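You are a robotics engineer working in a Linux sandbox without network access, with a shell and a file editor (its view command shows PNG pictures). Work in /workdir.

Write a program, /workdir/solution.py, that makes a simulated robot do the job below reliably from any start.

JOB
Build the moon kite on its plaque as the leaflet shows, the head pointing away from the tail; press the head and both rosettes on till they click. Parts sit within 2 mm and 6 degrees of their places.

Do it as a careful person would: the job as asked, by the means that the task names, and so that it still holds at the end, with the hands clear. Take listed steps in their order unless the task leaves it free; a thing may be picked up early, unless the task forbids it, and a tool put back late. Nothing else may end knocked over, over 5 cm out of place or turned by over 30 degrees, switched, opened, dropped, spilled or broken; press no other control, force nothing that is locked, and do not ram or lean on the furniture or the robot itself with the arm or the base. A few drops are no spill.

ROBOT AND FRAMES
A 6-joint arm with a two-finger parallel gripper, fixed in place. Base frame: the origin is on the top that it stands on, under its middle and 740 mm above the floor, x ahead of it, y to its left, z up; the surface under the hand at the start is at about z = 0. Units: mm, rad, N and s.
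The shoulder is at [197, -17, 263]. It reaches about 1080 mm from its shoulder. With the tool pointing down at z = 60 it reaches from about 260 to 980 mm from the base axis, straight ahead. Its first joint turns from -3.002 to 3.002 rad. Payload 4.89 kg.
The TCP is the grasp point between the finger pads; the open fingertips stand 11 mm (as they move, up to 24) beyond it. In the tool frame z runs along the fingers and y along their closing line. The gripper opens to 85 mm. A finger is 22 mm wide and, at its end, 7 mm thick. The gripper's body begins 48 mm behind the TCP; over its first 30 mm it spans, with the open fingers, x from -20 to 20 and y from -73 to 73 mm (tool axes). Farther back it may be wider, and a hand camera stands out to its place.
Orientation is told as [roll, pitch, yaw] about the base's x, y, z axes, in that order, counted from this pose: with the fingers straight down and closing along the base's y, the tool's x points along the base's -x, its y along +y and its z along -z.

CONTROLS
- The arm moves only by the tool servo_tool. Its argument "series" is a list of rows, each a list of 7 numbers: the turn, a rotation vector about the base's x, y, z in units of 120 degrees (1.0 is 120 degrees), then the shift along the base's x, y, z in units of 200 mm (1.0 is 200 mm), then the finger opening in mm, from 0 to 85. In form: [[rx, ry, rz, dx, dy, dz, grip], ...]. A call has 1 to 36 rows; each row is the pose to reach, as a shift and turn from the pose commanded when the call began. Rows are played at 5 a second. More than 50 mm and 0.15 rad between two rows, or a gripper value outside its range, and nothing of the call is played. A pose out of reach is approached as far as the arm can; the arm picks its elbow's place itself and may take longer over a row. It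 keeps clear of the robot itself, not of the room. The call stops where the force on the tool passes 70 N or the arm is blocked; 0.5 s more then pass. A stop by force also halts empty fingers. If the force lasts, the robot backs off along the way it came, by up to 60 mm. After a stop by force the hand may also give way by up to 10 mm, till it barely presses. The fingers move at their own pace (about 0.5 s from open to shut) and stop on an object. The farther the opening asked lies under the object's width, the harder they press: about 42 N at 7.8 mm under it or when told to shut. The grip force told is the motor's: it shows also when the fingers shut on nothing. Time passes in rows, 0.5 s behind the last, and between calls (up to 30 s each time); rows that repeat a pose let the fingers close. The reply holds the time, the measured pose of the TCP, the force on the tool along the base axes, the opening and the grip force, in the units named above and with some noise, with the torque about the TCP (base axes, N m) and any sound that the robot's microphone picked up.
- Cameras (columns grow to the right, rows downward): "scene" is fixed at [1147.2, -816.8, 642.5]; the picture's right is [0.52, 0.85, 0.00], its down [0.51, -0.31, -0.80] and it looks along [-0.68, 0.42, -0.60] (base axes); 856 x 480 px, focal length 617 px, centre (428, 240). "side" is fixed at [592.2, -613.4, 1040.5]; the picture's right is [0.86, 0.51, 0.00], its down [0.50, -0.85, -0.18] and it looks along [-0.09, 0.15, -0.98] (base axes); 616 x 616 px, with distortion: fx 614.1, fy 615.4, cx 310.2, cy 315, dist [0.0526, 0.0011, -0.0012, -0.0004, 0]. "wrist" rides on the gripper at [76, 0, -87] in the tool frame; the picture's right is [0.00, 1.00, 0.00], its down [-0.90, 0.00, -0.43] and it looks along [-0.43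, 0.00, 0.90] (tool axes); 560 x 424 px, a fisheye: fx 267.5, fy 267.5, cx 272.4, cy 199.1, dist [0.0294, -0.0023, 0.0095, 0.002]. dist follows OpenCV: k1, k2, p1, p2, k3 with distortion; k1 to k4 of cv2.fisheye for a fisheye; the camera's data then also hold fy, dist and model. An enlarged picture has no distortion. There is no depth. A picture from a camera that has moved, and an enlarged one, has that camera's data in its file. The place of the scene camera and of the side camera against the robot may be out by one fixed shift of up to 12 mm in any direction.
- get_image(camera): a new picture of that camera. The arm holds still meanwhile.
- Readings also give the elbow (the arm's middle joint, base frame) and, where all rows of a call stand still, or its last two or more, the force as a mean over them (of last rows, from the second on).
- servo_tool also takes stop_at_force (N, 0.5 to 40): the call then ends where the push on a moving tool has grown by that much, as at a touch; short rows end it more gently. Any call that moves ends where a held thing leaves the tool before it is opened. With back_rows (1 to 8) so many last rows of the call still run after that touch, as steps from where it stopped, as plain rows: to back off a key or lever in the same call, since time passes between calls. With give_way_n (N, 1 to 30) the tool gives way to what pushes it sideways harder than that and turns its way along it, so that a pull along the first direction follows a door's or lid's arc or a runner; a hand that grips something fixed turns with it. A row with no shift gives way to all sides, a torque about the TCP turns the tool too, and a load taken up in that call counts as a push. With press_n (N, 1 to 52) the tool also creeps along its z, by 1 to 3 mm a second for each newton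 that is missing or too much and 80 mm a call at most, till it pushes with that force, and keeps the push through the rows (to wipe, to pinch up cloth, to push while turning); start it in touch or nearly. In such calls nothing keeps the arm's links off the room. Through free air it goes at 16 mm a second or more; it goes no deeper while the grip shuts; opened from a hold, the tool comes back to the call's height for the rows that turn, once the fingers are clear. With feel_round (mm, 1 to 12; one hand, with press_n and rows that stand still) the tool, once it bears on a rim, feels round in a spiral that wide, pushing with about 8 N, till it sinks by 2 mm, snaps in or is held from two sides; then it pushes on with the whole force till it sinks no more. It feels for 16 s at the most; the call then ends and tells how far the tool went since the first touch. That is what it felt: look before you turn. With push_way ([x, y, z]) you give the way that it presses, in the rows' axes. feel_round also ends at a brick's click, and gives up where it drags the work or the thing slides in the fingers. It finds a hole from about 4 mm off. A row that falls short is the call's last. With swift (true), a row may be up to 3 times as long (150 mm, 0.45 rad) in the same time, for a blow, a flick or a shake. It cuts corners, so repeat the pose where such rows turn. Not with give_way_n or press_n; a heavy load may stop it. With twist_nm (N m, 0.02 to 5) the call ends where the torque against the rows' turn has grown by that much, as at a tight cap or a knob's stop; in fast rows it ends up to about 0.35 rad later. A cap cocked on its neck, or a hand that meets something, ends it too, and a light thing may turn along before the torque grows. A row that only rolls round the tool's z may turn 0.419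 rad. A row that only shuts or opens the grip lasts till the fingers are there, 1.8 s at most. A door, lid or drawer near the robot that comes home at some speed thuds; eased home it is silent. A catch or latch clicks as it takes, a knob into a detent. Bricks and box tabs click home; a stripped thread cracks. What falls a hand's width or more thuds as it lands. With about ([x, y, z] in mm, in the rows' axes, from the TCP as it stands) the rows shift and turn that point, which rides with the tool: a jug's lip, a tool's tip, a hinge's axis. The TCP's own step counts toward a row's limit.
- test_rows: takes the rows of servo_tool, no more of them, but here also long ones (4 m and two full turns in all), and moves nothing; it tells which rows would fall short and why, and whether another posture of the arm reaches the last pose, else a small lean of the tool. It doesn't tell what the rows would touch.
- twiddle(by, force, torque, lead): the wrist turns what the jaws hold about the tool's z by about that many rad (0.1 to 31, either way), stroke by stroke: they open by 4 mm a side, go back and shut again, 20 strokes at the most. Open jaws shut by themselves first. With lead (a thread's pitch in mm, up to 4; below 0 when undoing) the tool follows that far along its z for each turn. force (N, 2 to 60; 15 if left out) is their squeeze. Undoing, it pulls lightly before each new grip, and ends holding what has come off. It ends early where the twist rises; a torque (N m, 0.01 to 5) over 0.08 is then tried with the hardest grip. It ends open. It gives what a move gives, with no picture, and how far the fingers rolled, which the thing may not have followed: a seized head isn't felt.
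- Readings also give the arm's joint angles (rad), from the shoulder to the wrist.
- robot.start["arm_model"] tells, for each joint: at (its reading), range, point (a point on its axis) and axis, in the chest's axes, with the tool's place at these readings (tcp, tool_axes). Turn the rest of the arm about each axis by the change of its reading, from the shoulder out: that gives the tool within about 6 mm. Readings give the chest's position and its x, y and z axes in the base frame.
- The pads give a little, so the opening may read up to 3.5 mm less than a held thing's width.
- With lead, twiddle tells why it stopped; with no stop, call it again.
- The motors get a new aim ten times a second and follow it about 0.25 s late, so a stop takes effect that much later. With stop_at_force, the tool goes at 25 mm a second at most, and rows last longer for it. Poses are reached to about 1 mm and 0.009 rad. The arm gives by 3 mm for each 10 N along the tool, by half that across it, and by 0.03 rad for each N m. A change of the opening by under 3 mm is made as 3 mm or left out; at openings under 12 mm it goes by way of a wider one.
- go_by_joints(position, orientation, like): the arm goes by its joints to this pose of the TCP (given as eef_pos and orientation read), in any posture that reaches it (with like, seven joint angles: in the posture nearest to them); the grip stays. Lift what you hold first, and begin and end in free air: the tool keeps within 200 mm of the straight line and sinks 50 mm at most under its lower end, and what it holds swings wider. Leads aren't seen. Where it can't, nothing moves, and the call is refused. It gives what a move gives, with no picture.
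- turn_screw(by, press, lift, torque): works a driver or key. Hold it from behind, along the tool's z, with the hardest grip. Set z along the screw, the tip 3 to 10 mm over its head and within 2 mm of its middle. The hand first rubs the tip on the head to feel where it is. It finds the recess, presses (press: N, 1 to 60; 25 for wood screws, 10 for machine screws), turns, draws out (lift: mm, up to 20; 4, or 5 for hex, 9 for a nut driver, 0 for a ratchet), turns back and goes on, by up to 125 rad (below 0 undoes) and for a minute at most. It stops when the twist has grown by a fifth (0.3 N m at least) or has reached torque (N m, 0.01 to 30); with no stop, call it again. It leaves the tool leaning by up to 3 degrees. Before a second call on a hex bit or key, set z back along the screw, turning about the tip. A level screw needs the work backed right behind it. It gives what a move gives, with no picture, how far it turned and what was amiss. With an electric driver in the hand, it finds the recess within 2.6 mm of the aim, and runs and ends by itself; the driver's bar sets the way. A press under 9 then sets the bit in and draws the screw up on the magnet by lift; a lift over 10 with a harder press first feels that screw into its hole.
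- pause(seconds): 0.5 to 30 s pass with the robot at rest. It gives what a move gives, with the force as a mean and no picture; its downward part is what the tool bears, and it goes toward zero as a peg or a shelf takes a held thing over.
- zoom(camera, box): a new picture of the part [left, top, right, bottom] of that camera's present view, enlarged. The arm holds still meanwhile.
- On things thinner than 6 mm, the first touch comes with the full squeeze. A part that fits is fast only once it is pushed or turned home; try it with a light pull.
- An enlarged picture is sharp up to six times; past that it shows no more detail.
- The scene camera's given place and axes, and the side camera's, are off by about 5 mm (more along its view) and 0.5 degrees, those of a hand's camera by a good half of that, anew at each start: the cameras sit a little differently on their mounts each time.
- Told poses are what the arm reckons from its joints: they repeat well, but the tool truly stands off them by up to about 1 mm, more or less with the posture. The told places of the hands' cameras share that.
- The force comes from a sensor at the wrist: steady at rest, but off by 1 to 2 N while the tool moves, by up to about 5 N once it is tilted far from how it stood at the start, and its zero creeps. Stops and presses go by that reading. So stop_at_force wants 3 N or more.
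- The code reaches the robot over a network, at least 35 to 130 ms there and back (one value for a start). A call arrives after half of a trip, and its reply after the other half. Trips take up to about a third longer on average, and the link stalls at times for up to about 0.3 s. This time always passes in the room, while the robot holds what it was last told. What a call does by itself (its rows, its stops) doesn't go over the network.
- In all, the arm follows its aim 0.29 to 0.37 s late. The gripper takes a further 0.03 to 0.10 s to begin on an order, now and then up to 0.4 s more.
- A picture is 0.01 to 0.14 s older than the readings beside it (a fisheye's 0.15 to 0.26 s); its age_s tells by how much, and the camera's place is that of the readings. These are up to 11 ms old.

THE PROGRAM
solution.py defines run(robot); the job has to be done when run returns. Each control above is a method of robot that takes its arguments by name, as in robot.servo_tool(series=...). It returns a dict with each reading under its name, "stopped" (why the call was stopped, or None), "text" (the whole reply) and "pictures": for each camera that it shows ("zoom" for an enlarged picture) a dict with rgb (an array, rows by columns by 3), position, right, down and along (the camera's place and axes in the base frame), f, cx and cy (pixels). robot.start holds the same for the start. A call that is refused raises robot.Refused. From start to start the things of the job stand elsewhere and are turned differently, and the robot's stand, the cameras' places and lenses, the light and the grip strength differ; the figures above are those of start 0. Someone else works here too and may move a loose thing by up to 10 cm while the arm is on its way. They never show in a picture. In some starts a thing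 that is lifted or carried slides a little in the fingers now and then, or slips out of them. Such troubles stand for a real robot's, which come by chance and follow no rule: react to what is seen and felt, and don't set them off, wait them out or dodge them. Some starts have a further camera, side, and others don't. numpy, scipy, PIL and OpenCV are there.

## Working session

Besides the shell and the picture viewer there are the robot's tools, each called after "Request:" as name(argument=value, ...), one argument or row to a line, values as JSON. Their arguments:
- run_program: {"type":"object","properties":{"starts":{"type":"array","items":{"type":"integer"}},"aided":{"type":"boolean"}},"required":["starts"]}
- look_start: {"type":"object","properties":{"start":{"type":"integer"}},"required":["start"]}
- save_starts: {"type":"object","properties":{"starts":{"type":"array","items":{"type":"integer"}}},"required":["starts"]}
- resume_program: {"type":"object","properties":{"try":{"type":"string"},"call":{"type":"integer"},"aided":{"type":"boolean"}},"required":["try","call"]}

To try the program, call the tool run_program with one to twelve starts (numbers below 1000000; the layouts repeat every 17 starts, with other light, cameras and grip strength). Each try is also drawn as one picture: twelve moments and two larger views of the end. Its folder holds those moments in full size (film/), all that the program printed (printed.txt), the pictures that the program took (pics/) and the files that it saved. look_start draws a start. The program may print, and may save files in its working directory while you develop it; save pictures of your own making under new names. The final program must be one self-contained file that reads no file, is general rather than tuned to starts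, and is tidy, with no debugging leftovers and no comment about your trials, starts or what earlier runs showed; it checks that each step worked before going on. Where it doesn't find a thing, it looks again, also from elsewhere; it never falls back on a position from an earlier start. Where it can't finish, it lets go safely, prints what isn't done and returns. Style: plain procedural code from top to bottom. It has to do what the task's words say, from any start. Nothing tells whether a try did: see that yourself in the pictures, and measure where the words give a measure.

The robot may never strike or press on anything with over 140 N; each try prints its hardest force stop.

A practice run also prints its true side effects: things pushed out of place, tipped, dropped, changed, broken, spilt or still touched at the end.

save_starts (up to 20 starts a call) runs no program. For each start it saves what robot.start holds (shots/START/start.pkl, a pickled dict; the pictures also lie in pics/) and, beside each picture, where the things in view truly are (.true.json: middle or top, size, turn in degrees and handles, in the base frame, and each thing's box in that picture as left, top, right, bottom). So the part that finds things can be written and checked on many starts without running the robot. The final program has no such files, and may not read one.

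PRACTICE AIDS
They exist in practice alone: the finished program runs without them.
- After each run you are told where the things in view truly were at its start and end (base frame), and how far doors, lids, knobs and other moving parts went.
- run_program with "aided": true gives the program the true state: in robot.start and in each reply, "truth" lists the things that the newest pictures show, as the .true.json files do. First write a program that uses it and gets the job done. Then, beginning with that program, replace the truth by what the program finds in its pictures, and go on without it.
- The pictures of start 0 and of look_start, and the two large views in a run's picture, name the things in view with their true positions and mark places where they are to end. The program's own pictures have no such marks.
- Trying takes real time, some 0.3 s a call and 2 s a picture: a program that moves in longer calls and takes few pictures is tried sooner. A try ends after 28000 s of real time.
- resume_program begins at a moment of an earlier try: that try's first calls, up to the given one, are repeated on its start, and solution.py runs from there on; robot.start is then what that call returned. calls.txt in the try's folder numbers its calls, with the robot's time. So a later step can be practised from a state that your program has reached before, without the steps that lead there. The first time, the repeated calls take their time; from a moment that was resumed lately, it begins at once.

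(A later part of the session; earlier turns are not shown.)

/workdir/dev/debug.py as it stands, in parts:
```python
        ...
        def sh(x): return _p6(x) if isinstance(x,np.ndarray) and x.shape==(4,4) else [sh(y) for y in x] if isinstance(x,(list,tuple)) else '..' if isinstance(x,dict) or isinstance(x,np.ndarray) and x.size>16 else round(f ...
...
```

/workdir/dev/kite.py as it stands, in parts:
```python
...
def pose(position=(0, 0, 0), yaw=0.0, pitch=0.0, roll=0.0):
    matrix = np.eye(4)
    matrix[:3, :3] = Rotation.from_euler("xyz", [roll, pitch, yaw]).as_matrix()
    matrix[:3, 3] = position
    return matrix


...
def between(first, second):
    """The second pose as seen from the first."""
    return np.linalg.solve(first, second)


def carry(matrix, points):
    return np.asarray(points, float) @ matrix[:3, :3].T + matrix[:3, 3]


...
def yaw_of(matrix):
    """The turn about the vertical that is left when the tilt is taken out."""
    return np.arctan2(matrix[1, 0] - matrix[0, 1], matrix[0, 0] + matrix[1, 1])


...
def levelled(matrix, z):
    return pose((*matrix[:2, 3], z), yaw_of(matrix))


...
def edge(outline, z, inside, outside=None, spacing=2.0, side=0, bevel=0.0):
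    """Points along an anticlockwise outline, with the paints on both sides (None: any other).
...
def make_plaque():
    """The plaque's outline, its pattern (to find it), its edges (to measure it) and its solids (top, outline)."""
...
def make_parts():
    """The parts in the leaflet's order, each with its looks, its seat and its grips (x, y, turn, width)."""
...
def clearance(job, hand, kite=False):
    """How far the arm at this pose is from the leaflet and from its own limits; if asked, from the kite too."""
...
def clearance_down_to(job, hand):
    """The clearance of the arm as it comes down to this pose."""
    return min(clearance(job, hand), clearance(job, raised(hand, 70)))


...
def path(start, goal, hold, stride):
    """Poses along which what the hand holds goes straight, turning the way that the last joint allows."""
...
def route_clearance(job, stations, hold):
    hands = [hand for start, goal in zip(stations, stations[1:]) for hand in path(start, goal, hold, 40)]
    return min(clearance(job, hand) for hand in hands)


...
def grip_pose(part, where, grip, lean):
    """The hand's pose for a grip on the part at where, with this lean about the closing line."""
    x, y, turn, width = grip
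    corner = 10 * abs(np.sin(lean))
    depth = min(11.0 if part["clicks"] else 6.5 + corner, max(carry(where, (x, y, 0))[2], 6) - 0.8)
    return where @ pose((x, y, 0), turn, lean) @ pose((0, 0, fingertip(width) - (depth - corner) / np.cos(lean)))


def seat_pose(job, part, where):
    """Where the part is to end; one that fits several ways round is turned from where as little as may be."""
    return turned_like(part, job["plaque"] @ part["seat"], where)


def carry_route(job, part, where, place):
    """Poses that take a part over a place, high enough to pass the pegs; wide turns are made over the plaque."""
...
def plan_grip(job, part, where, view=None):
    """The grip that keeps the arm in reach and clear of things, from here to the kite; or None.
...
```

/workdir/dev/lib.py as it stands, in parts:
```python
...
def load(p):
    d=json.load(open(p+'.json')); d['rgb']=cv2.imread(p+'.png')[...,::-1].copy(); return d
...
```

Request:
run_program(
  starts=[200,201,202,203,204,205,206,207,208,209,210,211],
)

```text
start 200: the program ran to its end; ended at 267 s after 195 calls; force stops 0; side effects: none; picture: runs/025_start200/film.png
truly, at the start (base frame, mm): kite plaque middle [526.0, -325.0, 26.0], turned 0.0 degrees; crescent tail middle [280.0, -299.0, 21.0], turned 4.0 degrees; kite wing middle [280.0, -416.0, 21.0], turned -2.0 degrees; humming bow middle [790.0, -437.0, 21.0], turned 2.0 degrees; waist piece middle [790.0, -367.0, 21.0], turned 92.0 degrees; rosette middle [500.0, -535.0, 7.0], turned 109.0 degrees; rosette middle [859.0, -310.0, 7.0], turned -32.0 degrees; kite head middle [716.0, -527.0, 7.0], turned 166.0 degrees; leaflet middle [500.0, -24.0, 133.0], turned 0.0 degrees
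truly, at the end (base frame, mm): kite plaque middle [526.0, -325.0, 26.0], turned 0.0 degrees; crescent tail middle [526.0, -384.0, 33.0], turned 0.0 degrees; kite wing middle [525.0, -301.0, 33.0], turned 0.0 degrees; humming bow middle [525.0, -250.0, 33.0], turned 0.0 degrees; waist piece middle [526.0, -356.0, 39.0], turned -180.0 degrees; rosette middle [526.0, -307.0, 49.0], turned 99.0 degrees; rosette middle [526.0, -405.0, 49.0], turned -32.0 degrees; kite head middle [525.0, -232.0, 43.0], turned 0.0 degrees; leaflet middle [500.0, -24.0, 133.0], turned 0.0 degrees
The kite is built.
n: fetch 7, put_on False 0, descents 7, survey 1, press_home 0, snaps 3, stops 1, leant 0, lost 0 {' snap'}

start 201: the program ran to its end; ended at 261 s after 179 calls; force stops 0; side effects: none; picture: runs/025_start201/film.png
truly, at the start (base frame, mm): kite plaque middle [539.0, -337.0, 26.0], turned -2.0 degrees; crescent tail middle [281.0, -312.0, 21.0], turned 7.0 degrees; kite wing middle [280.0, -416.0, 21.0], turned -2.0 degrees; humming bow middle [790.0, -437.0, 21.0], turned 2.0 degrees; waist piece middle [791.0, -360.0, 21.0], turned 92.0 degrees; rosette middle [736.0, -308.0, 7.0], turned 87.0 degrees; rosette middle [727.0, -225.0, 7.0], turned -167.0 degrees; kite head middle [777.0, -235.0, 7.0], turned -10.0 degrees; leaflet middle [494.0, -62.0, 133.0], turned -7.0 degrees
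truly, at the end (base frame, mm): kite plaque middle [539.0, -337.0, 26.0], turned -2.0 degrees; crescent tail middle [537.0, -396.0, 33.0], turned -2.0 degrees; kite wing middle [540.0, -313.0, 33.0], turned -2.0 degrees; humming bow middle [542.0, -262.0, 33.0], turned -2.0 degrees; waist piece middle [539.0, -368.0, 39.0], turned 178.0 degrees; rosette middle [536.0, -417.0, 49.0], turned 86.0 degrees; rosette middle [540.0, -319.0, 49.0], turned -168.0 degrees; kite head middle [542.0, -244.0, 43.0], turned -2.0 degrees; leaflet middle [494.0, -62.0, 133.0], turned -7.0 degrees
The kite is built.
n: fetch 7, put_on False 0, descents 7, survey 1, press_home 0, snaps 3, stops 1, leant 0, lost 0 {' snap'}

start 202: the program ran to its end; ended at 265 s after 185 calls; force stops 0; side effects: none; picture: runs/025_start202/film.png
truly, at the start (base frame, mm): kite plaque middle [543.0, -308.0, 26.0], turned 4.0 degrees; crescent tail middle [287.0, -296.0, 21.0], turned 1.0 degrees; kite wing middle [280.0, -416.0, 21.0], turned -2.0 degrees; humming bow middle [790.0, -437.0, 21.0], turned 2.0 degrees; waist piece middle [790.0, -367.0, 21.0], turned 92.0 degrees; rosette middle [870.0, -275.0, 7.0], turned -14.0 degrees; rosette middle [752.0, -275.0, 7.0], turned -144.0 degrees; kite head middle [655.0, -539.0, 7.0], turned 112.0 degrees
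truly, at the end (base frame, mm): kite plaque middle [543.0, -308.0, 26.0], turned 4.0 degrees; crescent tail middle [547.0, -366.0, 33.0], turned 4.0 degrees; kite wing middle [542.0, -284.0, 33.0], turned 4.0 degrees; humming bow middle [539.0, -232.0, 33.0], turned 4.0 degrees; waist piece middle [545.0, -339.0, 39.0], turned 4.0 degrees; rosette middle [542.0, -290.0, 49.0], turned -14.0 degrees; rosette middle [548.0, -387.0, 49.0], turned -143.0 degrees; kite head middle [537.0, -215.0, 43.0], turned 4.0 degrees; leaflet middle [496.0, -18.0, 133.0], turned 0.0 degrees
The kite is built.
n: fetch 7, put_on False 0, descents 7, survey 1, press_home 0, snaps 3, stops 1, leant 0, lost 0 {' snap'}

start 203: the program ran to its end; ended at 263 s after 196 calls; force stops 0; side effects: none; picture: runs/025_start203/film.png
truly, at the start (base frame, mm): kite plaque middle [546.0, -218.0, 26.0], turned 7.0 degrees; crescent tail middle [279.0, -211.0, 21.0], turned 3.0 degrees; kite wing middle [280.0, -316.0, 21.0], turned -2.0 degrees; humming bow middle [790.0, -337.0, 21.0], turned 2.0 degrees; waist piece middle [790.0, -267.0, 21.0], turned 92.0 degrees; rosette middle [735.0, -207.0, 7.0], turned -88.0 degrees; rosette middle [676.0, -481.0, 7.0], turned 9.0 degrees; kite head middle [672.0, -414.0, 7.0], turned 67.0 degrees; leaflet middle [556.0, 37.0, 133.0], turned -2.0 degrees
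truly, at the end (base frame, mm): kite plaque middle [546.0, -218.0, 26.0], turned 7.0 degrees; crescent tail middle [553.0, -276.0, 33.0], turned 7.0 degrees; kite wing middle [543.0, -194.0, 33.0], turned 6.0 degrees; humming bow middle [538.0, -144.0, 33.0], turned 6.0 degrees; waist piece middle [550.0, -249.0, 39.0], turned 6.0 degrees; rosette middle [555.0, -297.0, 49.0], turned -87.0 degrees; rosette middle [544.0, -200.0, 49.0], turned 9.0 degrees; kite head middle [535.0, -126.0, 43.0], turned 7.0 degrees; leaflet middle [556.0, 37.0, 133.0], turned -2.0 degrees
The kite is built.
n: fetch 7, put_on False 0, descents 8, survey 1, press_home 1, snaps 3, stops 2, leant 0, lost 0 {' snap'}

start 204: the program ran to its end; ended at 251 s after 186 calls; force stops 0; side effects: none; picture: runs/025_start204/film.png
truly, at the start (base frame, mm): kite plaque middle [543.0, -360.0, 26.0], turned 6.0 degrees; crescent tail middle [272.0, -309.0, 21.0], turned 3.0 degrees; kite wing middle [280.0, -416.0, 21.0], turned -2.0 degrees; humming bow middle [790.0, -437.0, 21.0], turned 2.0 degrees; waist piece middle [790.0, -367.0, 21.0], turned 92.0 degrees; rosette middle [712.0, -383.0, 7.0], turned 16.0 degrees; rosette middle [648.0, -530.0, 7.0], turned 32.0 degrees; kite head middle [810.0, -262.0, 7.0], turned 44.0 degrees; leaflet middle [567.0, -49.0, 133.0], turned -5.0 degrees
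truly, at the end (base frame, mm): kite plaque middle [543.0, -361.0, 26.0], turned 6.0 degrees; crescent tail middle [550.0, -419.0, 33.0], turned 5.0 degrees; kite wing middle [541.0, -337.0, 33.0], turned 6.0 degrees; humming bow middle [536.0, -286.0, 33.0], turned 6.0 degrees; waist piece middle [547.0, -391.0, 39.0], turned 6.0 degrees; rosette middle [541.0, -343.0, 49.0], turned 16.0 degrees; rosette middle [551.0, -440.0, 49.0], turned 32.0 degrees; kite head middle [534.0, -268.0, 43.0], turned 7.0 degrees; leaflet middle [567.0, -49.0, 133.0], turned -5.0 degrees
The kite is built.
n: fetch 7, put_on False 0, descents 7, survey 1, press_home 0, snaps 3, stops 1, leant 0, lost 0 {' snap'}

start 205: the program ran to its end; ended at 262 s after 184 calls; force stops 0; side effects: none; picture: runs/025_start205/film.png
truly, at the start (base frame, mm): kite plaque middle [559.0, -214.0, 26.0], turned -3.0 degrees; crescent tail middle [279.0, -205.0, 21.0], turned 0.0 degrees; kite wing middle [303.0, -312.0, 21.0], turned 3.0 degrees; humming bow middle [790.0, -337.0, 21.0], turned 2.0 degrees; waist piece middle [790.0, -267.0, 21.0], turned 92.0 degrees; rosette middle [807.0, -475.0, 7.0], turned 143.0 degrees; rosette middle [937.0, -208.0, 7.0], turned -126.0 degrees; kite head middle [692.0, -405.0, 7.0], turned -76.0 degrees; leaflet middle [598.0, 66.0, 133.0], turned -3.0 degrees
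truly, at the end (base frame, mm): kite plaque middle [559.0, -214.0, 26.0], turned -3.0 degrees; crescent tail middle [556.0, -272.0, 33.0], turned -3.0 degrees; kite wing middle [560.0, -190.0, 33.0], turned -3.0 degrees; humming bow middle [563.0, -139.0, 33.0], turned -3.0 degrees; waist piece middle [557.0, -245.0, 39.0], turned 177.0 degrees; rosette middle [560.0, -196.0, 49.0], turned 143.0 degrees; rosette middle [554.0, -294.0, 49.0], turned -126.0 degrees; kite head middle [564.0, -121.0, 43.0], turned -3.0 degrees; leaflet middle [598.0, 66.0, 133.0], turned -3.0 degrees
The kite is built.
n: fetch 7, put_on False 0, descents 7, survey 1, press_home 0, snaps 3, stops 1, leant 0, lost 0 {' snap'}

start 206: the program ran to its end; ended at 266 s after 201 calls; force stops 0; side effects: none; picture: runs/025_start206/film.png
truly, at the start (base frame, mm): kite plaque middle [530.0, -364.0, 26.0], turned -2.0 degrees; crescent tail middle [278.0, -314.0, 21.0], turned -2.0 degrees; kite wing middle [280.0, -416.0, 21.0], turned -2.0 degrees; humming bow middle [790.0, -437.0, 21.0], turned 2.0 degrees; waist piece middle [790.0, -367.0, 21.0], turned 92.0 degrees; rosette middle [877.0, -287.0, 7.0], turned -134.0 degrees; rosette middle [772.0, -286.0, 7.0], turned 78.0 degrees; kite head middle [788.0, -496.0, 7.0], turned -125.0 degrees; leaflet middle [608.0, -53.0, 133.0], turned -1.0 degrees
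truly, at the end (base frame, mm): kite plaque middle [530.0, -363.0, 26.0], turned -2.0 degrees; crescent tail middle [528.0, -422.0, 33.0], turned -3.0 degrees; kite wing middle [531.0, -340.0, 33.0], turned -2.0 degrees; humming bow middle [533.0, -289.0, 33.0], turned -3.0 degrees; waist piece middle [529.0, -395.0, 39.0], turned 178.0 degrees; rosette middle [530.0, -345.0, 49.0], turned -134.0 degrees; rosette middle [526.0, -443.0, 49.0], turned 78.0 degrees; kite head middle [534.0, -271.0, 43.0], turned -2.0 degrees; leaflet middle [608.0, -53.0, 133.0], turned -1.0 degrees
The kite is built.
n: fetch 8, put_on False 1, descents 7, survey 1, press_home 0, snaps 3, stops 2, leant 0, lost 0 {' snap'}

start 207: the program ran to its end; ended at 337 s after 201 calls; force stops 0; side effects: none; picture: runs/025_start207/film.png
truly, at the start (base frame, mm): kite plaque middle [560.0, -323.0, 26.0], turned -179.0 degrees; crescent tail middle [280.0, -258.0, 21.0], turned 8.0 degrees; kite wing middle [280.0, -366.0, 21.0], turned -2.0 degrees; humming bow middle [790.0, -387.0, 21.0], turned 2.0 degrees; waist piece middle [790.0, -305.0, 21.0], turned 92.0 degrees; rosette middle [776.0, -493.0, 7.0], turned -88.0 degrees; rosette middle [748.0, -118.0, 7.0], turned -67.0 degrees; kite head middle [927.0, -371.0, 7.0], turned 131.0 degrees; leaflet middle [463.0, -73.0, 133.0], turned 1.0 degrees
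truly, at the end (base frame, mm): kite plaque middle [560.0, -323.0, 26.0], turned -179.0 degrees; crescent tail middle [559.0, -264.0, 33.0], turned -180.0 degrees; kite wing middle [560.0, -347.0, 33.0], turned -179.0 degrees; humming bow middle [790.0, -387.0, 21.0], turned 2.0 degrees; waist piece middle [559.0, -292.0, 39.0], turned -180.0 degrees; rosette middle [559.0, -243.0, 49.0], turned -88.0 degrees; rosette middle [720.0, -24.0, 7.0], turned -69.0 degrees; kite head middle [927.0, -371.0, 7.0], turned 131.0 degrees; leaflet middle [463.0, -73.0, 133.0], turned 1.0 degrees
Stopped: the rosette was not found, or could not be gripped. Not on the kite: rosette, bow, head.
n: fetch 5, put_on False 0, descents 4, survey 6, press_home 0, snaps 1, stops 0, leant 0, lost 0 {' snap'}

start 208: the program ran to its end; ended at 244 s after 182 calls; force stops 0; side effects: none; picture: runs/025_start208/film.png
truly, at the start (base frame, mm): kite plaque middle [483.0, -335.0, 26.0], turned -1.0 degrees; crescent tail middle [228.0, -288.0, 21.0], turned 2.0 degrees; kite wing middle [230.0, -416.0, 21.0], turned -2.0 degrees; humming bow middle [740.0, -437.0, 21.0], turned 2.0 degrees; waist piece middle [740.0, -367.0, 21.0], turned 92.0 degrees; rosette middle [650.0, -366.0, 7.0], turned 7.0 degrees; rosette middle [700.0, -521.0, 7.0], turned 9.0 degrees; kite head middle [587.0, -530.0, 7.0], turned 11.0 degrees
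truly, at the end (base frame, mm): kite plaque middle [483.0, -335.0, 26.0], turned -1.0 degrees; crescent tail middle [482.0, -393.0, 33.0], turned -1.0 degrees; kite wing middle [483.0, -311.0, 33.0], turned -1.0 degrees; humming bow middle [484.0, -260.0, 33.0], turned -1.0 degrees; waist piece middle [483.0, -366.0, 39.0], turned 179.0 degrees; rosette middle [482.0, -415.0, 49.0], turned 7.0 degrees; rosette middle [483.0, -317.0, 49.0], turned 9.0 degrees; kite head middle [484.0, -242.0, 43.0], turned 0.0 degrees; leaflet middle [564.0, -64.0, 133.0], turned -6.0 degrees
The kite is built.
n: fetch 7, put_on False 0, descents 8, survey 1, press_home 0, snaps 3, stops 2, leant 0, lost 0 {' snap'}

start 209: the program ran to its end; ended at 303 s after 210 calls; force stops 1, the hardest at 70 N; side effects: none; picture: runs/025_start209/film.png
truly, at the start (base frame, mm): kite plaque middle [501.0, -319.0, 26.0], turned -175.0 degrees; crescent tail middle [224.0, -238.0, 21.0], turned 6.0 degrees; kite wing middle [230.0, -366.0, 21.0], turned -2.0 degrees; humming bow middle [740.0, -387.0, 21.0], turned 2.0 degrees; waist piece middle [740.0, -317.0, 21.0], turned 92.0 degrees; rosette middle [664.0, -230.0, 7.0], turned 44.0 degrees; rosette middle [668.0, -315.0, 7.0], turned 157.0 degrees; kite head middle [808.0, -112.0, 7.0], turned 4.0 degrees; leaflet middle [514.0, 18.0, 133.0], turned -3.0 degrees
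truly, at the end (base frame, mm): kite plaque middle [501.0, -319.0, 26.0], turned -175.0 degrees; crescent tail middle [495.0, -261.0, 33.0], turned -175.0 degrees; kite wing middle [503.0, -343.0, 33.0], turned -174.0 degrees; humming bow middle [507.0, -394.0, 33.0], turned -174.0 degrees; waist piece middle [498.0, -289.0, 39.0], turned 5.0 degrees; rosette middle [502.0, -337.0, 49.0], turned 45.0 degrees; rosette middle [493.0, -239.0, 49.0], turned 157.0 degrees; kite head middle [510.0, -411.0, 43.0], turned -174.0 degrees; leaflet middle [514.0, 18.0, 133.0], turned -3.0 degrees
The kite is built.
n: fetch 7, put_on False 0, descents 8, survey 1, press_home 1, snaps 3, stops 3, leant 0, lost 0 {' snap', ' snap '}

start 210: the program ran to its end; ended at 261 s after 200 calls; force stops 0; side effects: none; picture: runs/025_start210/film.png
truly, at the start (base frame, mm): kite plaque middle [549.0, -370.0, 26.0], turned -7.0 degrees; crescent tail middle [286.0, -291.0, 21.0], turned -5.0 degrees; kite wing middle [280.0, -416.0, 21.0], turned -2.0 degrees; humming bow middle [790.0, -437.0, 21.0], turned 2.0 degrees; waist piece middle [790.0, -367.0, 21.0], turned 92.0 degrees; rosette middle [860.0, -289.0, 7.0], turned 127.0 degrees; rosette middle [902.0, -184.0, 7.0], turned -21.0 degrees; kite head middle [784.0, -211.0, 7.0], turned -126.0 degrees
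truly, at the end (base frame, mm): kite plaque middle [497.0, -345.0, 26.0], turned 0.0 degrees; crescent tail middle [497.0, -403.0, 33.0], turned 0.0 degrees; kite wing middle [497.0, -321.0, 33.0], turned 0.0 degrees; humming bow middle [497.0, -271.0, 33.0], turned 0.0 degrees; waist piece middle [497.0, -376.0, 39.0], turned 180.0 degrees; rosette middle [496.0, -425.0, 49.0], turned 134.0 degrees; rosette middle [497.0, -327.0, 49.0], turned -14.0 degrees; kite head middle [497.0, -252.0, 43.0], turned 0.0 degrees; leaflet middle [600.0, -58.0, 133.0], turned -3.0 degrees
The kite is built.
n: fetch 7, put_on False 0, descents 8, survey 1, press_home 0, snaps 3, stops 2, leant 0, lost 1 {' snap'}

start 211: the program ran to its end; ended at 401 s after 286 calls; force stops 0; side effects: none; picture: runs/025_start211/film.png
truly, at the start (base frame, mm): kite plaque middle [545.0, -276.0, 26.0], turned 10.0 degrees; crescent tail middle [275.0, -250.0, 21.0], turned 7.0 degrees; kite wing middle [280.0, -366.0, 21.0], turned -2.0 degrees; humming bow middle [790.0, -387.0, 21.0], turned 2.0 degrees; waist piece middle [790.0, -317.0, 21.0], turned 92.0 degrees; rosette middle [492.0, -498.0, 7.0], turned 96.0 degrees; rosette middle [929.0, -315.0, 7.0], turned 157.0 degrees; kite head middle [789.0, -442.0, 7.0], turned 163.0 degrees
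truly, at the end (base frame, mm): kite plaque middle [545.0, -276.0, 26.0], turned 10.0 degrees; crescent tail middle [556.0, -334.0, 33.0], turned 10.0 degrees; kite wing middle [541.0, -253.0, 33.0], turned 10.0 degrees; humming bow middle [532.0, -202.0, 33.0], turned 11.0 degrees; waist piece middle [551.0, -307.0, 39.0], turned 10.0 degrees; rosette middle [560.0, -355.0, 49.0], turned 91.0 degrees; rosette middle [542.0, -259.0, 49.0], turned -161.0 degrees; kite head middle [529.0, -185.0, 43.0], turned 10.0 degrees; leaflet middle [632.0, 0.0, 133.0], turned -5.0 degrees
The kite is built.
n: fetch 10, put_on False 3, descents 8, survey 2, press_home 0, snaps 3, stops 7, leant 0, lost 0 {' snap'}
```

```bash
cd /workdir; awk '/^> fetch rosette \(0, 18/{p=1} p' runs/025_start207/log.txt | cut -c1-190 | grep -v get_image | head -110; grep -B3 -A2 "its limit" runs/025_start209/log.txt | cut -c1-200
```

```text
> fetch rosette (0, 18, 56)
> sightings rosette (0, 18, 56)
< sightings ['(743.87 -125.38 14.00 | 0.00 0.00 0.00)'] cpu 0.2
> examine rosette (0, 18, 56)
  c122 servo_tool 8  t186 [745.9, -129.1, 98.4] [0.0, 0.26, -1.046] F [0.3, 0.1, -0.2]  g 84.8 0.1 
  c123 zoom {'camera': 'wrist', 'box': [195, 136, 345, 283]}
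  fit#34 rosette (747.04 -117.60 14.09 | -0.08 -0.07 0.45) share 0.96 d [ 0.77 -0.14  0.09 -0.08 -0.08  0.45] f944
  c124 servo_tool 3  t187 [749.1, -121.4, 92.5] [0.002, 0.26, -1.046] F [0.6, 0.3, 0.1]  g 33.6 0.1 
  c125 servo_tool 4  t189 [748.6, -121.2, 60.9] [0.002, 0.26, -1.046] F [0.1, 0.2, 0.0]  g 33.6 0.0 
  c126 zoom {'camera': 'wrist', 'box': [230, 190, 309, 266]}
  c127 zoom {'camera': 'wrist', 'box': [95, 33, 448, 364]}
  fit#35 rosette (719.22 -24.13 14.01 | -0.70 0.42 -0.45) share 0.75 d [ 0.21  1.08 -0.08 -0.7   0.42 -0.44] f316
  fit#36 rosette (719.23 -24.13 14.03 | -0.68 0.41 -0.46) share 0.73 d [ 0.22  1.08  0.03 -0.68  0.42 -0.46] f316
  fit#37 rosette (719.24 -24.18 14.19 | -0.69 0.53 -0.25) share 0.75 d [ -0.52   7.54 -17.81  -0.69   0.53  -0.25] f316
  fit#38 rosette (719.22 -24.20 14.28 | -0.71 0.28 1.29) share 0.78 d [  0.22  11.42 -29.72  -0.72   0.27   1.29] f316
  fit#39 rosette (719.23 -24.26 14.46 | -0.71 0.38 1.32) share 0.75 d [ -0.81  16.16 -41.54  -0.71   0.37   1.32] f316
< examine None cpu 1.0
> survey
  c128 servo_tool 1  t190 [749.1, -121.6, 91.6] [0.002, 0.26, -1.046] F [0.5, 0.3, -0.4]  g 33.6 0.1 
  c129 servo_tool 13  t194 [559.2, -323.8, 335.1] [-0.002, -0.002, -2.103] F [0.9, -0.1, -0.4]  g 33.6 0.1 
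  c131 servo_tool 20  t198 [559.1, -323.7, 334.8] [0.002, -0.002, -0.106] F [0.3, 0.1, 0.2]  g 33.6 0.1 
  c133 servo_tool 19  t203 [559.0, -323.6, 335.4] [-0.002, 0.0, 1.698] F [0.7, 0.1, 0.1]  g 33.6 0.0 
< survey None cpu 0.2
> sightings rosette (0, 18, 56)
< sightings ['(715.91 -32.42 14.00 | 0.00 0.00 0.00)'] cpu 0.2
> examine rosette (0, 18, 56)
< examine None cpu 0.5
> put_right rosette (0, 18, 56)
> bare_place
< bare_place (458.89 -583.82 0.00 | 0.00 0.00 -66.58) cpu 4.0
> look_down rosette (0, 18, 56)
  c137 servo_tool 10  t211 [706.6, 42.5, 334.9] [0.0, 0.002, 1.698] F [0.2, 0.0, -0.2]  g 33.6 0.0 
  c138 servo_tool 8  t213 [707.3, 42.3, 129.4] [0.0, 0.0, 1.698] F [0.5, -0.1, 0.3]  g 33.6 0.1 
  c140 servo_tool 3  t215 [711.3, 50.4, 129.7] [0.0, 0.0, 1.698] F [0.7, -0.8, 0.1]  g 33.6 0.0 
  c141 zoom {'camera': 'wrist', 'box': [221, 33, 319, 129]}
< look_down ['..', '(720.35 -24.21 14.00 | 0.00 0.00 0.00)', '..'] cpu 0.1
> plan_pinch
< plan_pinch None cpu 0.5
< put_right None cpu 4.9
> survey
  c142 servo_tool 6  t217 [711.3, 50.3, 335.1] [-0.002, 0.002, 1.698] F [0.7, -0.1, -0.1]  g 33.6 0.1 
  c143 servo_tool 12  t220 [558.7, -324.2, 334.8] [0.0, 0.0, 1.698] F [0.4, 0.0, 0.1]  g 33.6 0.0 
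  c145 servo_tool 19  t225 [558.7, -324.0, 334.6] [-0.003, 0.002, -0.103] F [0.4, -0.3, 0.3]  g 33.6 0.0 
  c147 servo_tool 20  t230 [558.8, -324.2, 334.9] [-0.001, -0.004, -2.1] F [0.6, 0.2, 0.0]  g 33.6 0.1 
< survey None cpu 0.2
> sightings rosette (0, 18, 56)
< sightings ['(715.97 -33.82 14.00 | 0.00 0.00 0.00)'] cpu 0.2
> examine rosette (0, 18, 56)
< examine None cpu 0.5
> put_right rosette (0, 18, 56)
> bare_place
< bare_place (458.89 -583.82 0.00 | 0.00 0.00 -66.58) cpu 4.2
> look_down rosette (0, 18, 56)
  c151 servo_tool 20  t240 [641.1, -109.0, 335.2] [0.0, -0.002, 0.22] F [0.2, -0.2, 0.0]  g 33.6 0.0 
  c152 servo_tool 14  t244 [697.7, 39.0, 334.8] [0.002, 0.003, 1.822] F [0.3, 0.0, 0.2]  g 33.6 0.0 
  c153 servo_tool 8  t246 [697.6, 39.4, 130.3] [0.0, 0.002, 1.82] F [0.6, -0.1, 0.5]  g 33.6 0.0 
  c155 servo_tool 3  t247 [702.4, 48.8, 130.1] [0.0, 0.002, 1.82] F [0.1, 0.0, 0.1]  g 33.6 0.0 
  c156 zoom {'camera': 'wrist', 'box': [221, 33, 319, 129]}
< look_down ['..', '(720.45 -24.09 14.00 | 0.00 0.00 0.00)', '..'] cpu 0.1
> plan_pinch
< plan_pinch None cpu 0.6
< put_right None cpu 5.1
> survey
  c157 servo_tool 6  t250 [702.0, 49.0, 334.6] [0.0, 0.004, 1.82] F [0.7, 0.0, -0.3]  g 33.6 0.1 
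  c158 servo_tool 13  t253 [522.3, -316.6, 335.0] [0.002, 0.002, 1.658] F [0.1, 0.3, 0.4]  g 33.6 0.0 
  c160 servo_tool 18  t258 [522.4, -316.4, 334.7] [-0.002, 0.003, -0.14] F [0.4, 0.1, 0.0]  g 33.6 0.0 
  c162 servo_tool 20  t263 [522.4, -316.3, 334.8] [-0.002, -0.002, -2.14] F [0.4, -0.2, -0.2]  g 33.6 0.0 
< survey None cpu 0.2
> sightings rosette (0, 18, 56)
< sightings ['(720.70 -28.22 14.00 | 0.00 0.00 0.00)'] cpu 0.2
> examine rosette (0, 18, 56)
< examine None cpu 0.5
> put_right rosette (0, 18, 56)
> bare_place
< bare_place (418.89 -543.82 0.00 | 0.00 0.00 -68.45) cpu 3.6
> look_down rosette (0, 18, 56)
  c166 servo_tool 20  t272 [630.3, -102.2, 334.7] [-0.004, 0.0, 0.176] F [0.4, -0.3, 0.1]  g 33.6 0.1 
  c167 servo_tool 14  t276 [704.9, 45.8, 334.2] [-0.005, 0.0, 1.785] F [0.1, -0.1, 0.4]  g 33.6 0.1 
  c168 servo_tool 8  t278 [705.1, 44.9, 129.9] [-0.002, -0.002, 1.785] F [0.1, 0.2, 0.7]  g 33.6 0.0 
  c170 servo_tool 3  t280 [705.1, 49.6, 129.9] [-0.002, -0.002, 1.785] F [0.3, 0.0, 0.2]  g 33.6 0.1 
  c171 zoom {'camera': 'wrist', 'box': [221, 33, 319, 129]}
< look_down ['..', '(720.53 -24.05 14.00 | 0.00 0.00 0.00)', '..'] cpu 0.1
> plan_pinch
< plan_pinch None cpu 0.6
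< put_right None cpu 4.6
> survey
  c172 servo_tool 6  t282 [705.1, 49.4, 335.0] [-0.004, -0.002, 1.785] F [0.5, -0.3, -0.1]  g 33.6 0.2 
  c173 servo_tool 7  t284 [619.5, 0.1, 334.6] [0.004, 0.004, 2.257] F [0.5, -0.2, -0.1]  g 33.6 0.0 
  c175 servo_tool 18  t289 [619.9, 0.0, 334.4] [-0.002, 0.0, 0.463] F [0.3, -0.2, 0.4]  g 33.6 0.1 
  c177 servo_tool 20  t294 [620.0, 0.1, 334.5] [0.0, 0.0, -1.543] F [0.4, -0.1, 0.1]  g 33.6 0.1 
< survey None cpu 0.2
> sightings rosette (0, 18, 56)
< sightings ['(718.82 -24.37 14.00 | 0.00 0.00 0.00)'] cpu 0.2
> examine rosette (0, 18, 56)
< examine None cpu 0.4
> put_right rosette (0, 18, 56)
> bare_place
< bare_place (578.89 -563.82 0.00 | 0.00 0.00 -57.45) cpu 0.8
> look_down rosette (0, 18, 56)
  c181 servo_tool 20  t300 [689.9, 37.0, 334.8] [0.002, 0.002, 0.726] F [0.5, -0.1, 0.0]  g 33.6 0.0 
  c182 servo_tool 8  t303 [716.8, 50.9, 334.9] [0.003, 0.004, 1.599] F [0.1, -0.4, 0.2]  g 33.6 0.1 
  c183 servo_tool 8  t305 [717.0, 51.2, 129.8] [0.003, 0.004, 1.599] F [0.4, 0.1, 0.1]  g 33.6 0.1 
  c185 servo_tool 3  t306 [718.6, 51.4, 129.8] [0.003, 0.004, 1.599] F [0.4, -0.1, 0.4]  g 33.6 0.0 
  c186 zoom {'camera': 'wrist', 'box': [221, 33, 319, 129]}
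< look_down ['..', '(720.51 -24.24 14.00 | 0.00 0.00 0.00)', '..'] cpu 0.1
> plan_pinch
< plan_pinch None cpu 0.5
< put_right None cpu 1.7
> survey
  c187 servo_tool 15  t311 [488.5, 360.9, 334.6] [-0.002, 0.002, 2.958] F [0.4, -0.1, 0.1]  g 33.6 0.1 
  c201 servo_tool 4  t294 [510.4, -403.3, 78.4] [-0.003, 0.0, 1.863] F [-0.9, 5.0, 18.3]  g 0.0 32.9 
  c202 servo_tool 4  t296 [510.7, -403.3, 77.9] [-0.005, 0.004, 1.864] F [-0.6, 4.1, 21.8]  g 0.0 33.0 
  c203 servo_tool 4  t297 [510.7, -403.2, 77.0] [-0.005, 0.002, 1.864] F [-1.3, 5.3, 27.1]  g 0.0 32.9 
  c204 servo_tool 4  t298 [510.3, -403.1, 73.6] [0.0, 0.002, 1.864] F [-1.3, 0.1, 3.2] STOP stopped in row 3: the force on the tool passed its limit at 70 N (the readings are from after the stop); the
  c205 servo_tool 2  t299 [510.4, -403.0, 73.6] [-0.002, 0.002, 1.864] F [-0.7, 0.1, 1.9]  g 0.0 33.3 stops so far: 1, the hardest at 70 N
< press False cpu 0.0
```

View /workdir/runs/025_start207/film.png

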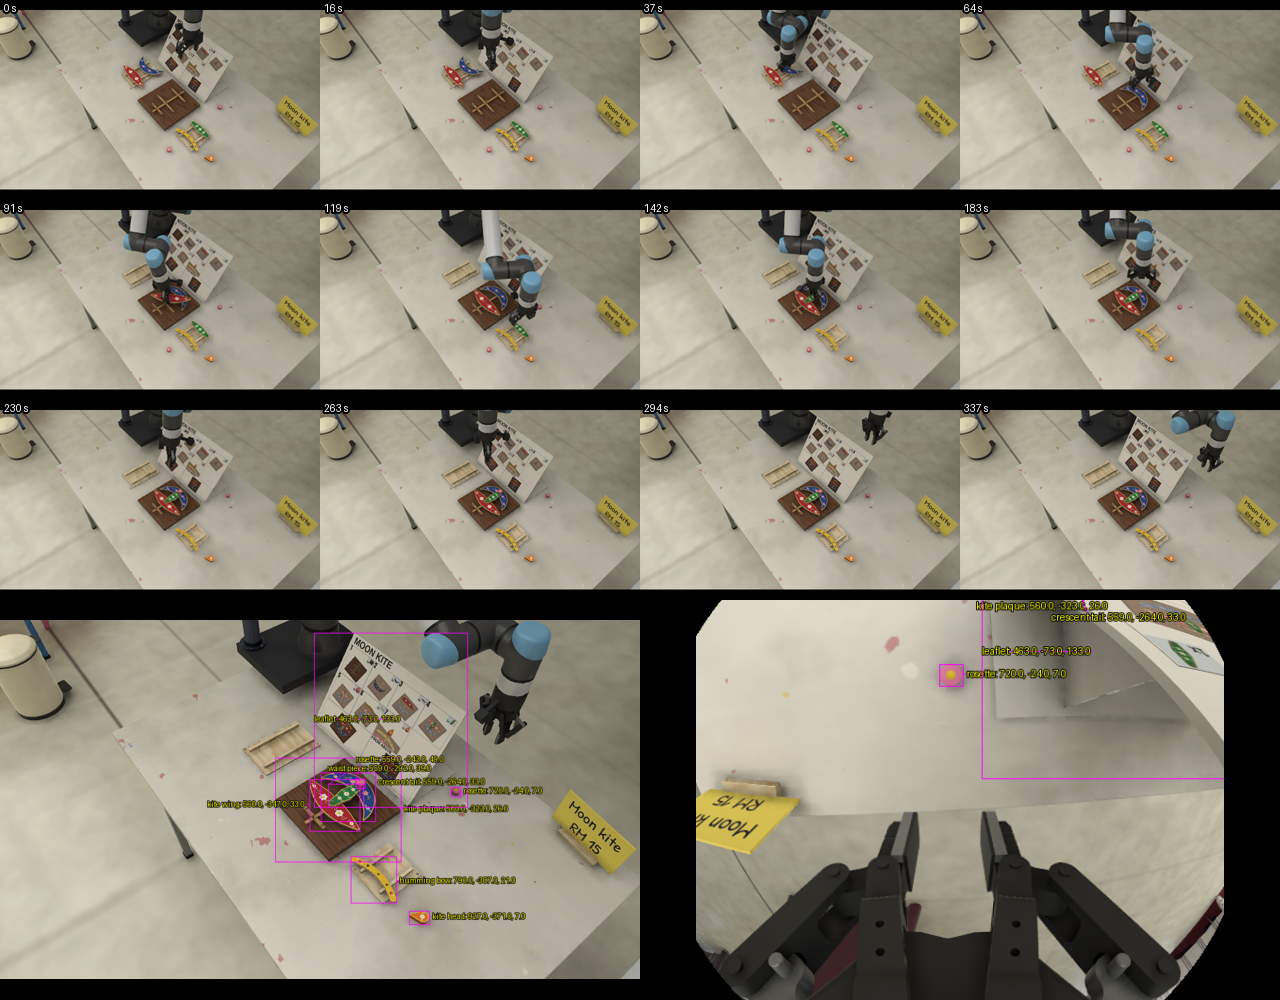

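```bash
cd /workdir; ls shots | tr '\n' ' '; ls shots/3 shots/3/pics 2>/dev/null; python3 - <<'E'
import json,glob
f=glob.glob('shots/3/**/*scene.true.json',recursive=True)[0]
print(open(f).read()[:900])
E
cat > dev/t43.py <<'E'
import sys; sys.path.insert(0,'dev')
import numpy as np, kite as K
job={'leaflet':K.pose((461.8,-167.27,0),np.radians(.8),0,np.radians(62)),'margin':0,'plaque':K.pose((559.3,-322.8,0),np.radians(-179.5)),'missed':[]}
part=K.make_parts()[4]; where=K.pose((720,-24,14)); place=K.seat_pose(job,part,where)
route=[where,*K.carry_route(job,part,where,place),place]
for lean in (15,22,30,38,45):
  out=[]
  for g in part['grips']:
    h=K.grip_pose(part,where,g,np.radians(lean)); p=K.between(where,h)
    out.append((round(K.clearance_down_to(job,h)),round(K.route_clearance(job,[e@p for e in route],np.linalg.inv(p))),round(K.clearance(job,place@p)),round(np.degrees(g[2]))))
  print(lean,sorted(out)[-5:])
E
python3 dev/t43.py
```

```text
0 1 10 11 12 13 14 15 16 2 3 4 5 6 7 8 9 shots/3:
pics
start.pkl

shots/3/pics:
000_scene.json
000_scene.png
000_scene.true.json
000_side.json
000_side.png
000_side.true.json
000_wrist.json
000_wrist.png
000_wrist.true.json
{"time_s": 0.0, "things": [{"name": "kite plaque", "centre": [560.0, -323.0, 26.0], "size": [240.0, 250.0, 51.0], "yaw": -179.0, "tilt": 0, "foot_top_z": [0.0, 51.0], "box": [361, 220, 534, 336]}, {"name": "crescent tail", "centre": [280.0, -258.0, 21.0], "size": [184.0, 91.0, 6.0], "yaw": 8.0, "tilt": 0, "foot_top_z": [18.0, 24.0], "box": [368, 173, 435, 211]}, {"name": "kite wing", "centre": [280.0, -366.0, 21.0], "size": [215.0, 56.0, 6.0], "yaw": -2.0, "tilt": 0, "foot_top_z": [18.0, 24.0], "box": [326, 191, 375, 239]}, {"name": "humming bow", "centre": [790.0, -387.0, 21.0], "size": [156.0, 34.0, 6.0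], "yaw": 2.0, "tilt": 0, "foot_top_z": [18.0, 24.0], "box": [466, 326, 533, 383]}, {"name": "waist piece", "centre": [790.0, -305.0, 21.0], "size": [40.0, 120.0, 6.0], "yaw": 92.0, "tilt": 0, "foot_top_z": [18.0, 24.0], "box": [510, 310, 563, 352]}, {"name": "rosette", "centre": [776.0,
15 [(-21, -24, 62, 315), (-21, -23, 71, 0), (-20, -23, 58, 285), (-20, -22, 60, 300), (-19, -22, 68, 345)]
22 [(-4, -27, 56, 315), (-4, -22, 60, 330), (-3, -23, 70, 0), (-1, -23, 51, 270), (-1, -19, 65, 345)]
30 [(12, -25, 74, 15), (13, -26, 81, 30), (13, -23, 66, 0), (14, -16, 59, 345), (16, -16, 53, 330)]
38 [(18, -16, 38, 315), (29, -14, 43, 330), (31, -14, 51, 345), (32, -27, 71, 15), (32, -22, 61, 0)]
45 [(23, -14, 27, 315), (33, -28, 67, 15), (39, -12, 34, 330), (43, -20, 54, 0), (46, -12, 43, 345)]
```

```bash
cd /workdir; cat > dev/t44.py <<'E'
import glob,re,json,numpy as np
lay={}
for n in range(17):
    T={}
    for f in glob.glob(f'shots/{n}/pics/*.true.json'):
        for t in json.load(open(f))['things']: T[(t['name'],tuple(t['centre']))]=t
    lay[n]=list(T.values())
seen=set(); n=0
key={'tail':'crescent tail','wing':'kite wing','waist':'waist piece','bow':'humming bow','rosette':'rosette','head':'kite head'}
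for f in sorted(glob.glob('runs/0[12]*/log.txt')):
    s=int(re.search(r'start(\d+)',f).group(1)); L=open(f).read().split('\n'); done=set(); n+=s not in seen; seen.add(s)
    ev=[]
    for i,l in enumerate(L):
        if l.startswith('> fetch'): cur=l
        if l.startswith('< fetch') and cur not in done:
            done.add(cur); v=[float(x) for x in re.findall(r'-?\d+\.\d+',l)[:6]]; nm=cur.split()[2]
            if nm not in key or len(v)<6: continue
            d=min(np.hypot(v[0]-t['centre'][0],v[1]-t['centre'][1]) for t in lay[s%17] if t['name']==key[nm])
            if d>{'tail':30,'wing':14,'bow':16,'head':14}.get(nm,8): ev.append((nm,round(d),v[:3]))
    fits=[[float(x) for x in re.findall(r'-?\d+\.\d+',l)[:7]] for l in L if 'plaque (' in l and 'fit#' in l]
    fits=[v for v in fits if v[6]>.25]
    if fits:
        t=[t for t in lay[s%17] if t['name']=='kite plaque'][0]; d=np.hypot(fits[-1][0]-t['centre'][0],fits[-1][1]-t['centre'][1])
        if d>10: ev.append(('plaque',round(d),fits[-1][:2],fits[-1][5]-t['yaw']))
    if ev: print(f.split('/')[1],ev)
print(n,'starts')
import pickle; pickle.dump(lay,open('dev/layouts.pkl','wb'))
print([sorted(set(t['name'] for t in lay[k])) for k in (0,)], [len(lay[k]) for k in lay])
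E
python3 dev/t44.py
```

```text
011_start16 [('rosette', 60, [723.99, -517.13, 13.42])]
012_start111 [('rosette', 83, [602.95, -409.98, 13.15])]
015_start116 [('rosette', 412, [410.69, -560.19, 13.51])]
017_start110 [('rosette', 134, [631.93, -513.7, 13.04])]
017_start113 [('rosette', 86, [812.8, -237.81, 13.33]), ('head', 70, [944.03, -334.73, 13.22])]
017_start114 [('rosette', 215, [588.29, -523.32, 13.3])]
017_start115 [('rosette', 88, [788.51, -256.94, 13.25])]
017_start122 [('rosette', 417, [359.64, -523.57, 13.52])]
018_start123 [('rosette', 30, [659.82, -394.83, 13.51])]
019_start130 [('head', 79, [953.56, -329.43, 13.76])]
020_start101 [('rosette', 269, [409.99, -444.37, 13.44])]
020_start103 [('rosette', 374, [434.61, -435.92, 13.44])]
020_start106 [('rosette', 319, [383.62, -562.26, 13.44])]
020_start113 [('rosette', 74, [747.35, -584.77, 13.27])]
020_start117 [('rosette', 44, [754.29, -231.2, 13.3])]
025_start200 [('rosette', 80, [531.18, -609.19, 13.13])]
025_start210 [('plaque', 57, [497.01, -345.52], 6.7)]
025_start211 [('rosette', 146, [635.91, -476.39, 13.16])]
57 starts
[['crescent tail', 'humming bow', 'kite head', 'kite plaque', 'kite wing', 'rosette', 'waist piece']] [8, 8, 8, 9, 9, 9, 8, 8, 9, 9, 9, 9, 9, 9, 9, 8, 9]
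```

```bash
cd /workdir; cat > dev/feas.py <<'E'
import sys; sys.path.insert(0,'dev')
import glob,re,pickle,time,numpy as np, kite as K
lay=pickle.load(open('dev/layouts.pkl','rb')); LEAF={}
for f in sorted(glob.glob('runs/0[12]*/log.txt')):
    s=int(re.search(r'start(\d+)',f).group(1)); ls=[l for l in open(f) if l.startswith('< find_leaflet (')]
    if ls:
        v=[float(x) for x in re.findall(r'-?\d+\.\d+',ls[-1])[:6]]; LEAF.setdefault(s%17,[]).append(v)
LEAF={k:np.median(v,0) for k,v in LEAF.items()}
P=K.make_parts()
OFF={'crescent tail':(0,21.5,0,24),'kite wing':(1,6,0,24),'waist piece':(2,0,90,24),'rosette':(3,0,0,14),'humming bow':(5,-9,0,24),'kite head':(6,8.7,0,14)}
def frame(t):
    i,o,a,z=OFF[t['name']]; return i,K.pose((*t['centre'][:2],z),np.radians(t['yaw']+a))@K.pose((0,-o,0))
def make_job(n):
    t=[t for t in lay[n] if t['name']=='kite plaque'][0]; v=LEAF[n]
    return {'leaflet':K.pose(v[:3],*np.radians(v[5:2:-1])),'margin':0,'plaque':K.pose((*t['centre'][:2],0),np.radians(t['yaw'])),'missed':[],'kite':K.make_plaque()}
def rects(n,job,skip):
    out=[(K.levelled(job['leaflet'],0)@K.pose((0,96,0)),(210,96))]
    for t in lay[n]:
        if t is skip or t['name']=='leaflet': continue
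        out.append((K.pose((*t['centre'][:2],0),np.radians(t['yaw'])),np.array(t['size'][:2])/2))
    return out
def free(pts,R,m):
    return all((np.abs(K.carry(np.linalg.inv(f),pts)[:,:2])>np.array(h)+m).any(1).all() for f,h in R)
def gap_of(job,part,where,plan):
    place=K.seat_pose(job,part,where); route=[where,*K.carry_route(job,part,where,place),place]
    return min(K.clearance_down_to(job,where@plan[0]),K.route_clearance(job,[e@plan[0] for e in route],np.linalg.inv(plan[0])))
if __name__=='__main__':
  rng=np.random.default_rng(0); mode=sys.argv[1]; N=int(sys.argv[2]); tot=bad=tight=0; t0=time.time(); worst=0
  for n in range(17):
    job=make_job(n); msg=[]
    for t in lay[n]:
        if t['name'] not in (('rosette','kite head') if mode=='small' else ('kite plaque',)): continue
        R=rects(n,job,t); k=0
        for _ in range(400):
            if k==N: break
            a=rng.uniform(0,6.283); d=rng.uniform(30,100); sh=K.pose((d*np.cos(a),d*np.sin(a),0)); turn=K.pose(yaw=rng.uniform(-.25,.25))
            if mode=='small':
                i,w=frame(t); w=sh@w@turn
                if not free(w[None,:3,3],R,28): continue
                cases=[(job,P[i+(i==3 and k%2)],w)]
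            else:
                j=dict(job,plaque=sh@job['plaque']@turn)
                if not free(K.carry(j['plaque'],K.edge(j['kite']['outline'],0,None,spacing=8)['points']),R,3): continue
                cases=[(j,P[frame(u)[0]],frame(u)[1]) for u in lay[n] if u['name'] in OFF]
            k+=1; tot+=1; gs=[]
            for j,part,w in cases:
                c=time.process_time(); plan=K.plan_grip(j,part,w); worst=max(worst,time.process_time()-c)
                gs.append((-99 if plan is None else round(gap_of(j,part,w,plan)),part['name'][:4]))
            g=min(gs); bad+=g[0]==-99; tight+=-99<g[0]<3
            if g[0]<3: msg.append((g,(w if mode=='small' else j['plaque'])[:2,3].round().astype(int).tolist()))
    if msg: print(n,'leaflet',LEAF[n][[0,1,5]].round(),msg,flush=True)
  print(tot,'cases',bad,'no plan',tight,'tight','%.0fs'%(time.time()-t0),'worst cpu %.1f'%worst)
E
(timeout 560 python3 dev/feas.py small 20 > v/f1.txt 2>&1 &) ; timeout 560 python3 dev/feas.py plaque 8 > v/f2.txt 2>&1; sleep 20; cat v/f1.txt v/f2.txt
```

```text
3 leaflet [ 462. -168.    1.] [((-99, 'rose'), [715, -55]), ((-99, 'rose'), [717, -84]), ((-99, 'rose'), [701, -71]), ((-99, 'head'), [997, -431]), ((-99, 'head'), [1014, -347]), ((-99, 'head'), [1014, -405]), ((-99, 'head'), [983, -398]), ((-99, 'head'), [1010, -418]), ((1, 'head'), [981, -375])]
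5 leaflet [506. -78.  -4.] [((-99, 'head'), [746, -64])]
136 cases 0 no plan 0 tight 59s worst cpu 1.3
```

```bash
cd /workdir; sleep 200; cat v/f1.txt
```

```text
3 leaflet [ 462. -168.    1.] [((-99, 'rose'), [715, -55]), ((-99, 'rose'), [717, -84]), ((-99, 'rose'), [701, -71]), ((-99, 'head'), [997, -431]), ((-99, 'head'), [1014, -347]), ((-99, 'head'), [1014, -405]), ((-99, 'head'), [983, -398]), ((-99, 'head'), [1010, -418]), ((1, 'head'), [981, -375])]
5 leaflet [506. -78.  -4.] [((-99, 'head'), [746, -64])]
11 leaflet [ 485. -138.    7.] [((-99, 'head'), [955, -440]), ((-99, 'head'), [947, -435]), ((-99, 'head'), [961, -413]), ((-1, 'head'), [969, -384]), ((-99, 'head'), [965, -461]), ((-99, 'head'), [957, -398]), ((-99, 'head'), [956, -447]), ((-99, 'head'), [959, -430]), ((-99, 'head'), [996, -369]), ((-99, 'head'), [988, -448]), ((-99, 'head'), [1008, -386]), ((-99, 'head'), [953, -432]), ((-99, 'head'), [921, -467]), ((-3, 'head'), [903, -470]), ((-99, 'head'), [995, -432])]
12 leaflet [ 492. -128.   -4.] [((-1, 'rose'), [902, -526])]
14 leaflet [ 479. -159.   -7.] [((-99, 'head'), [733, -168])]
1020 cases 23 no plan 4 tight 126s worst cpu 1.8
```

```bash
cd /workdir; cat > dev/t45.py <<'E'
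import sys; sys.path.insert(0,'dev')
from feas import *
for n,pts in ((3,[(997,-431),(1014,-347),(983,-398)]),(11,[(955,-440),(947,-435),(996,-369),(921,-467),(988,-448)]),(5,[(746,-64)]),(14,[(733,-168)])):
    job=make_job(n); t=[t for t in lay[n] if t['name']=='kite head'][0]; w0=frame(t)[1]; part=P[6]
    for p in pts:
        w=K.pose((*p,14),K.yaw_of(w0)); place=K.seat_pose(job,part,w); route=[w,*K.carry_route(job,part,w,place),place]; out=[]
        for lean in (0,-15,15,-22,22,-30,30,-38,38,-45,45):
            for g in part['grips']:
                h=K.grip_pose(part,w,g,np.radians(lean)); pl=K.between(w,h); a=K.clearance_down_to(job,h)
                if a>-3: out.append((round(min(a,K.route_clearance(job,[e@pl for e in route],np.linalg.inv(pl)))),'pick',round(a),round(K.clearance(job,h)),'seat',round(K.clearance(job,place@pl)),'lean',lean,round(np.degrees(g[2]))))
        print(n,p,round(np.hypot(p[0]-60,p[1])),len(out),sorted(out)[::-1][:3])
E
python3 dev/t45.py
```

```text
3 (997, -431) 1031 0 []
3 (1014, -347) 1015 0 []
3 (983, -398) 1005 0 []
11 (955, -440) 997 0 []
11 (947, -435) 988 0 []
11 (996, -369) 1006 0 []
11 (921, -467) 979 0 []
11 (988, -448) 1030 0 []
5 (746, -64) 689 10 [(-4, 'pick', 9, 13, 'seat', 41, 'lean', -30, 180), (-4, 'pick', 9, 11, 'seat', 41, 'lean', 30, 0), (-5, 'pick', 11, 16, 'seat', 41, 'lean', 38, 0)]
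14 (733, -168) 694 17 [(2, 'pick', 2, 2, 'seat', 50, 'lean', 45, 294), (2, 'pick', 2, 2, 'seat', 40, 'lean', -45, 114), (0, 'pick', 0, 0, 'seat', 55, 'lean', 38, 294)]
```

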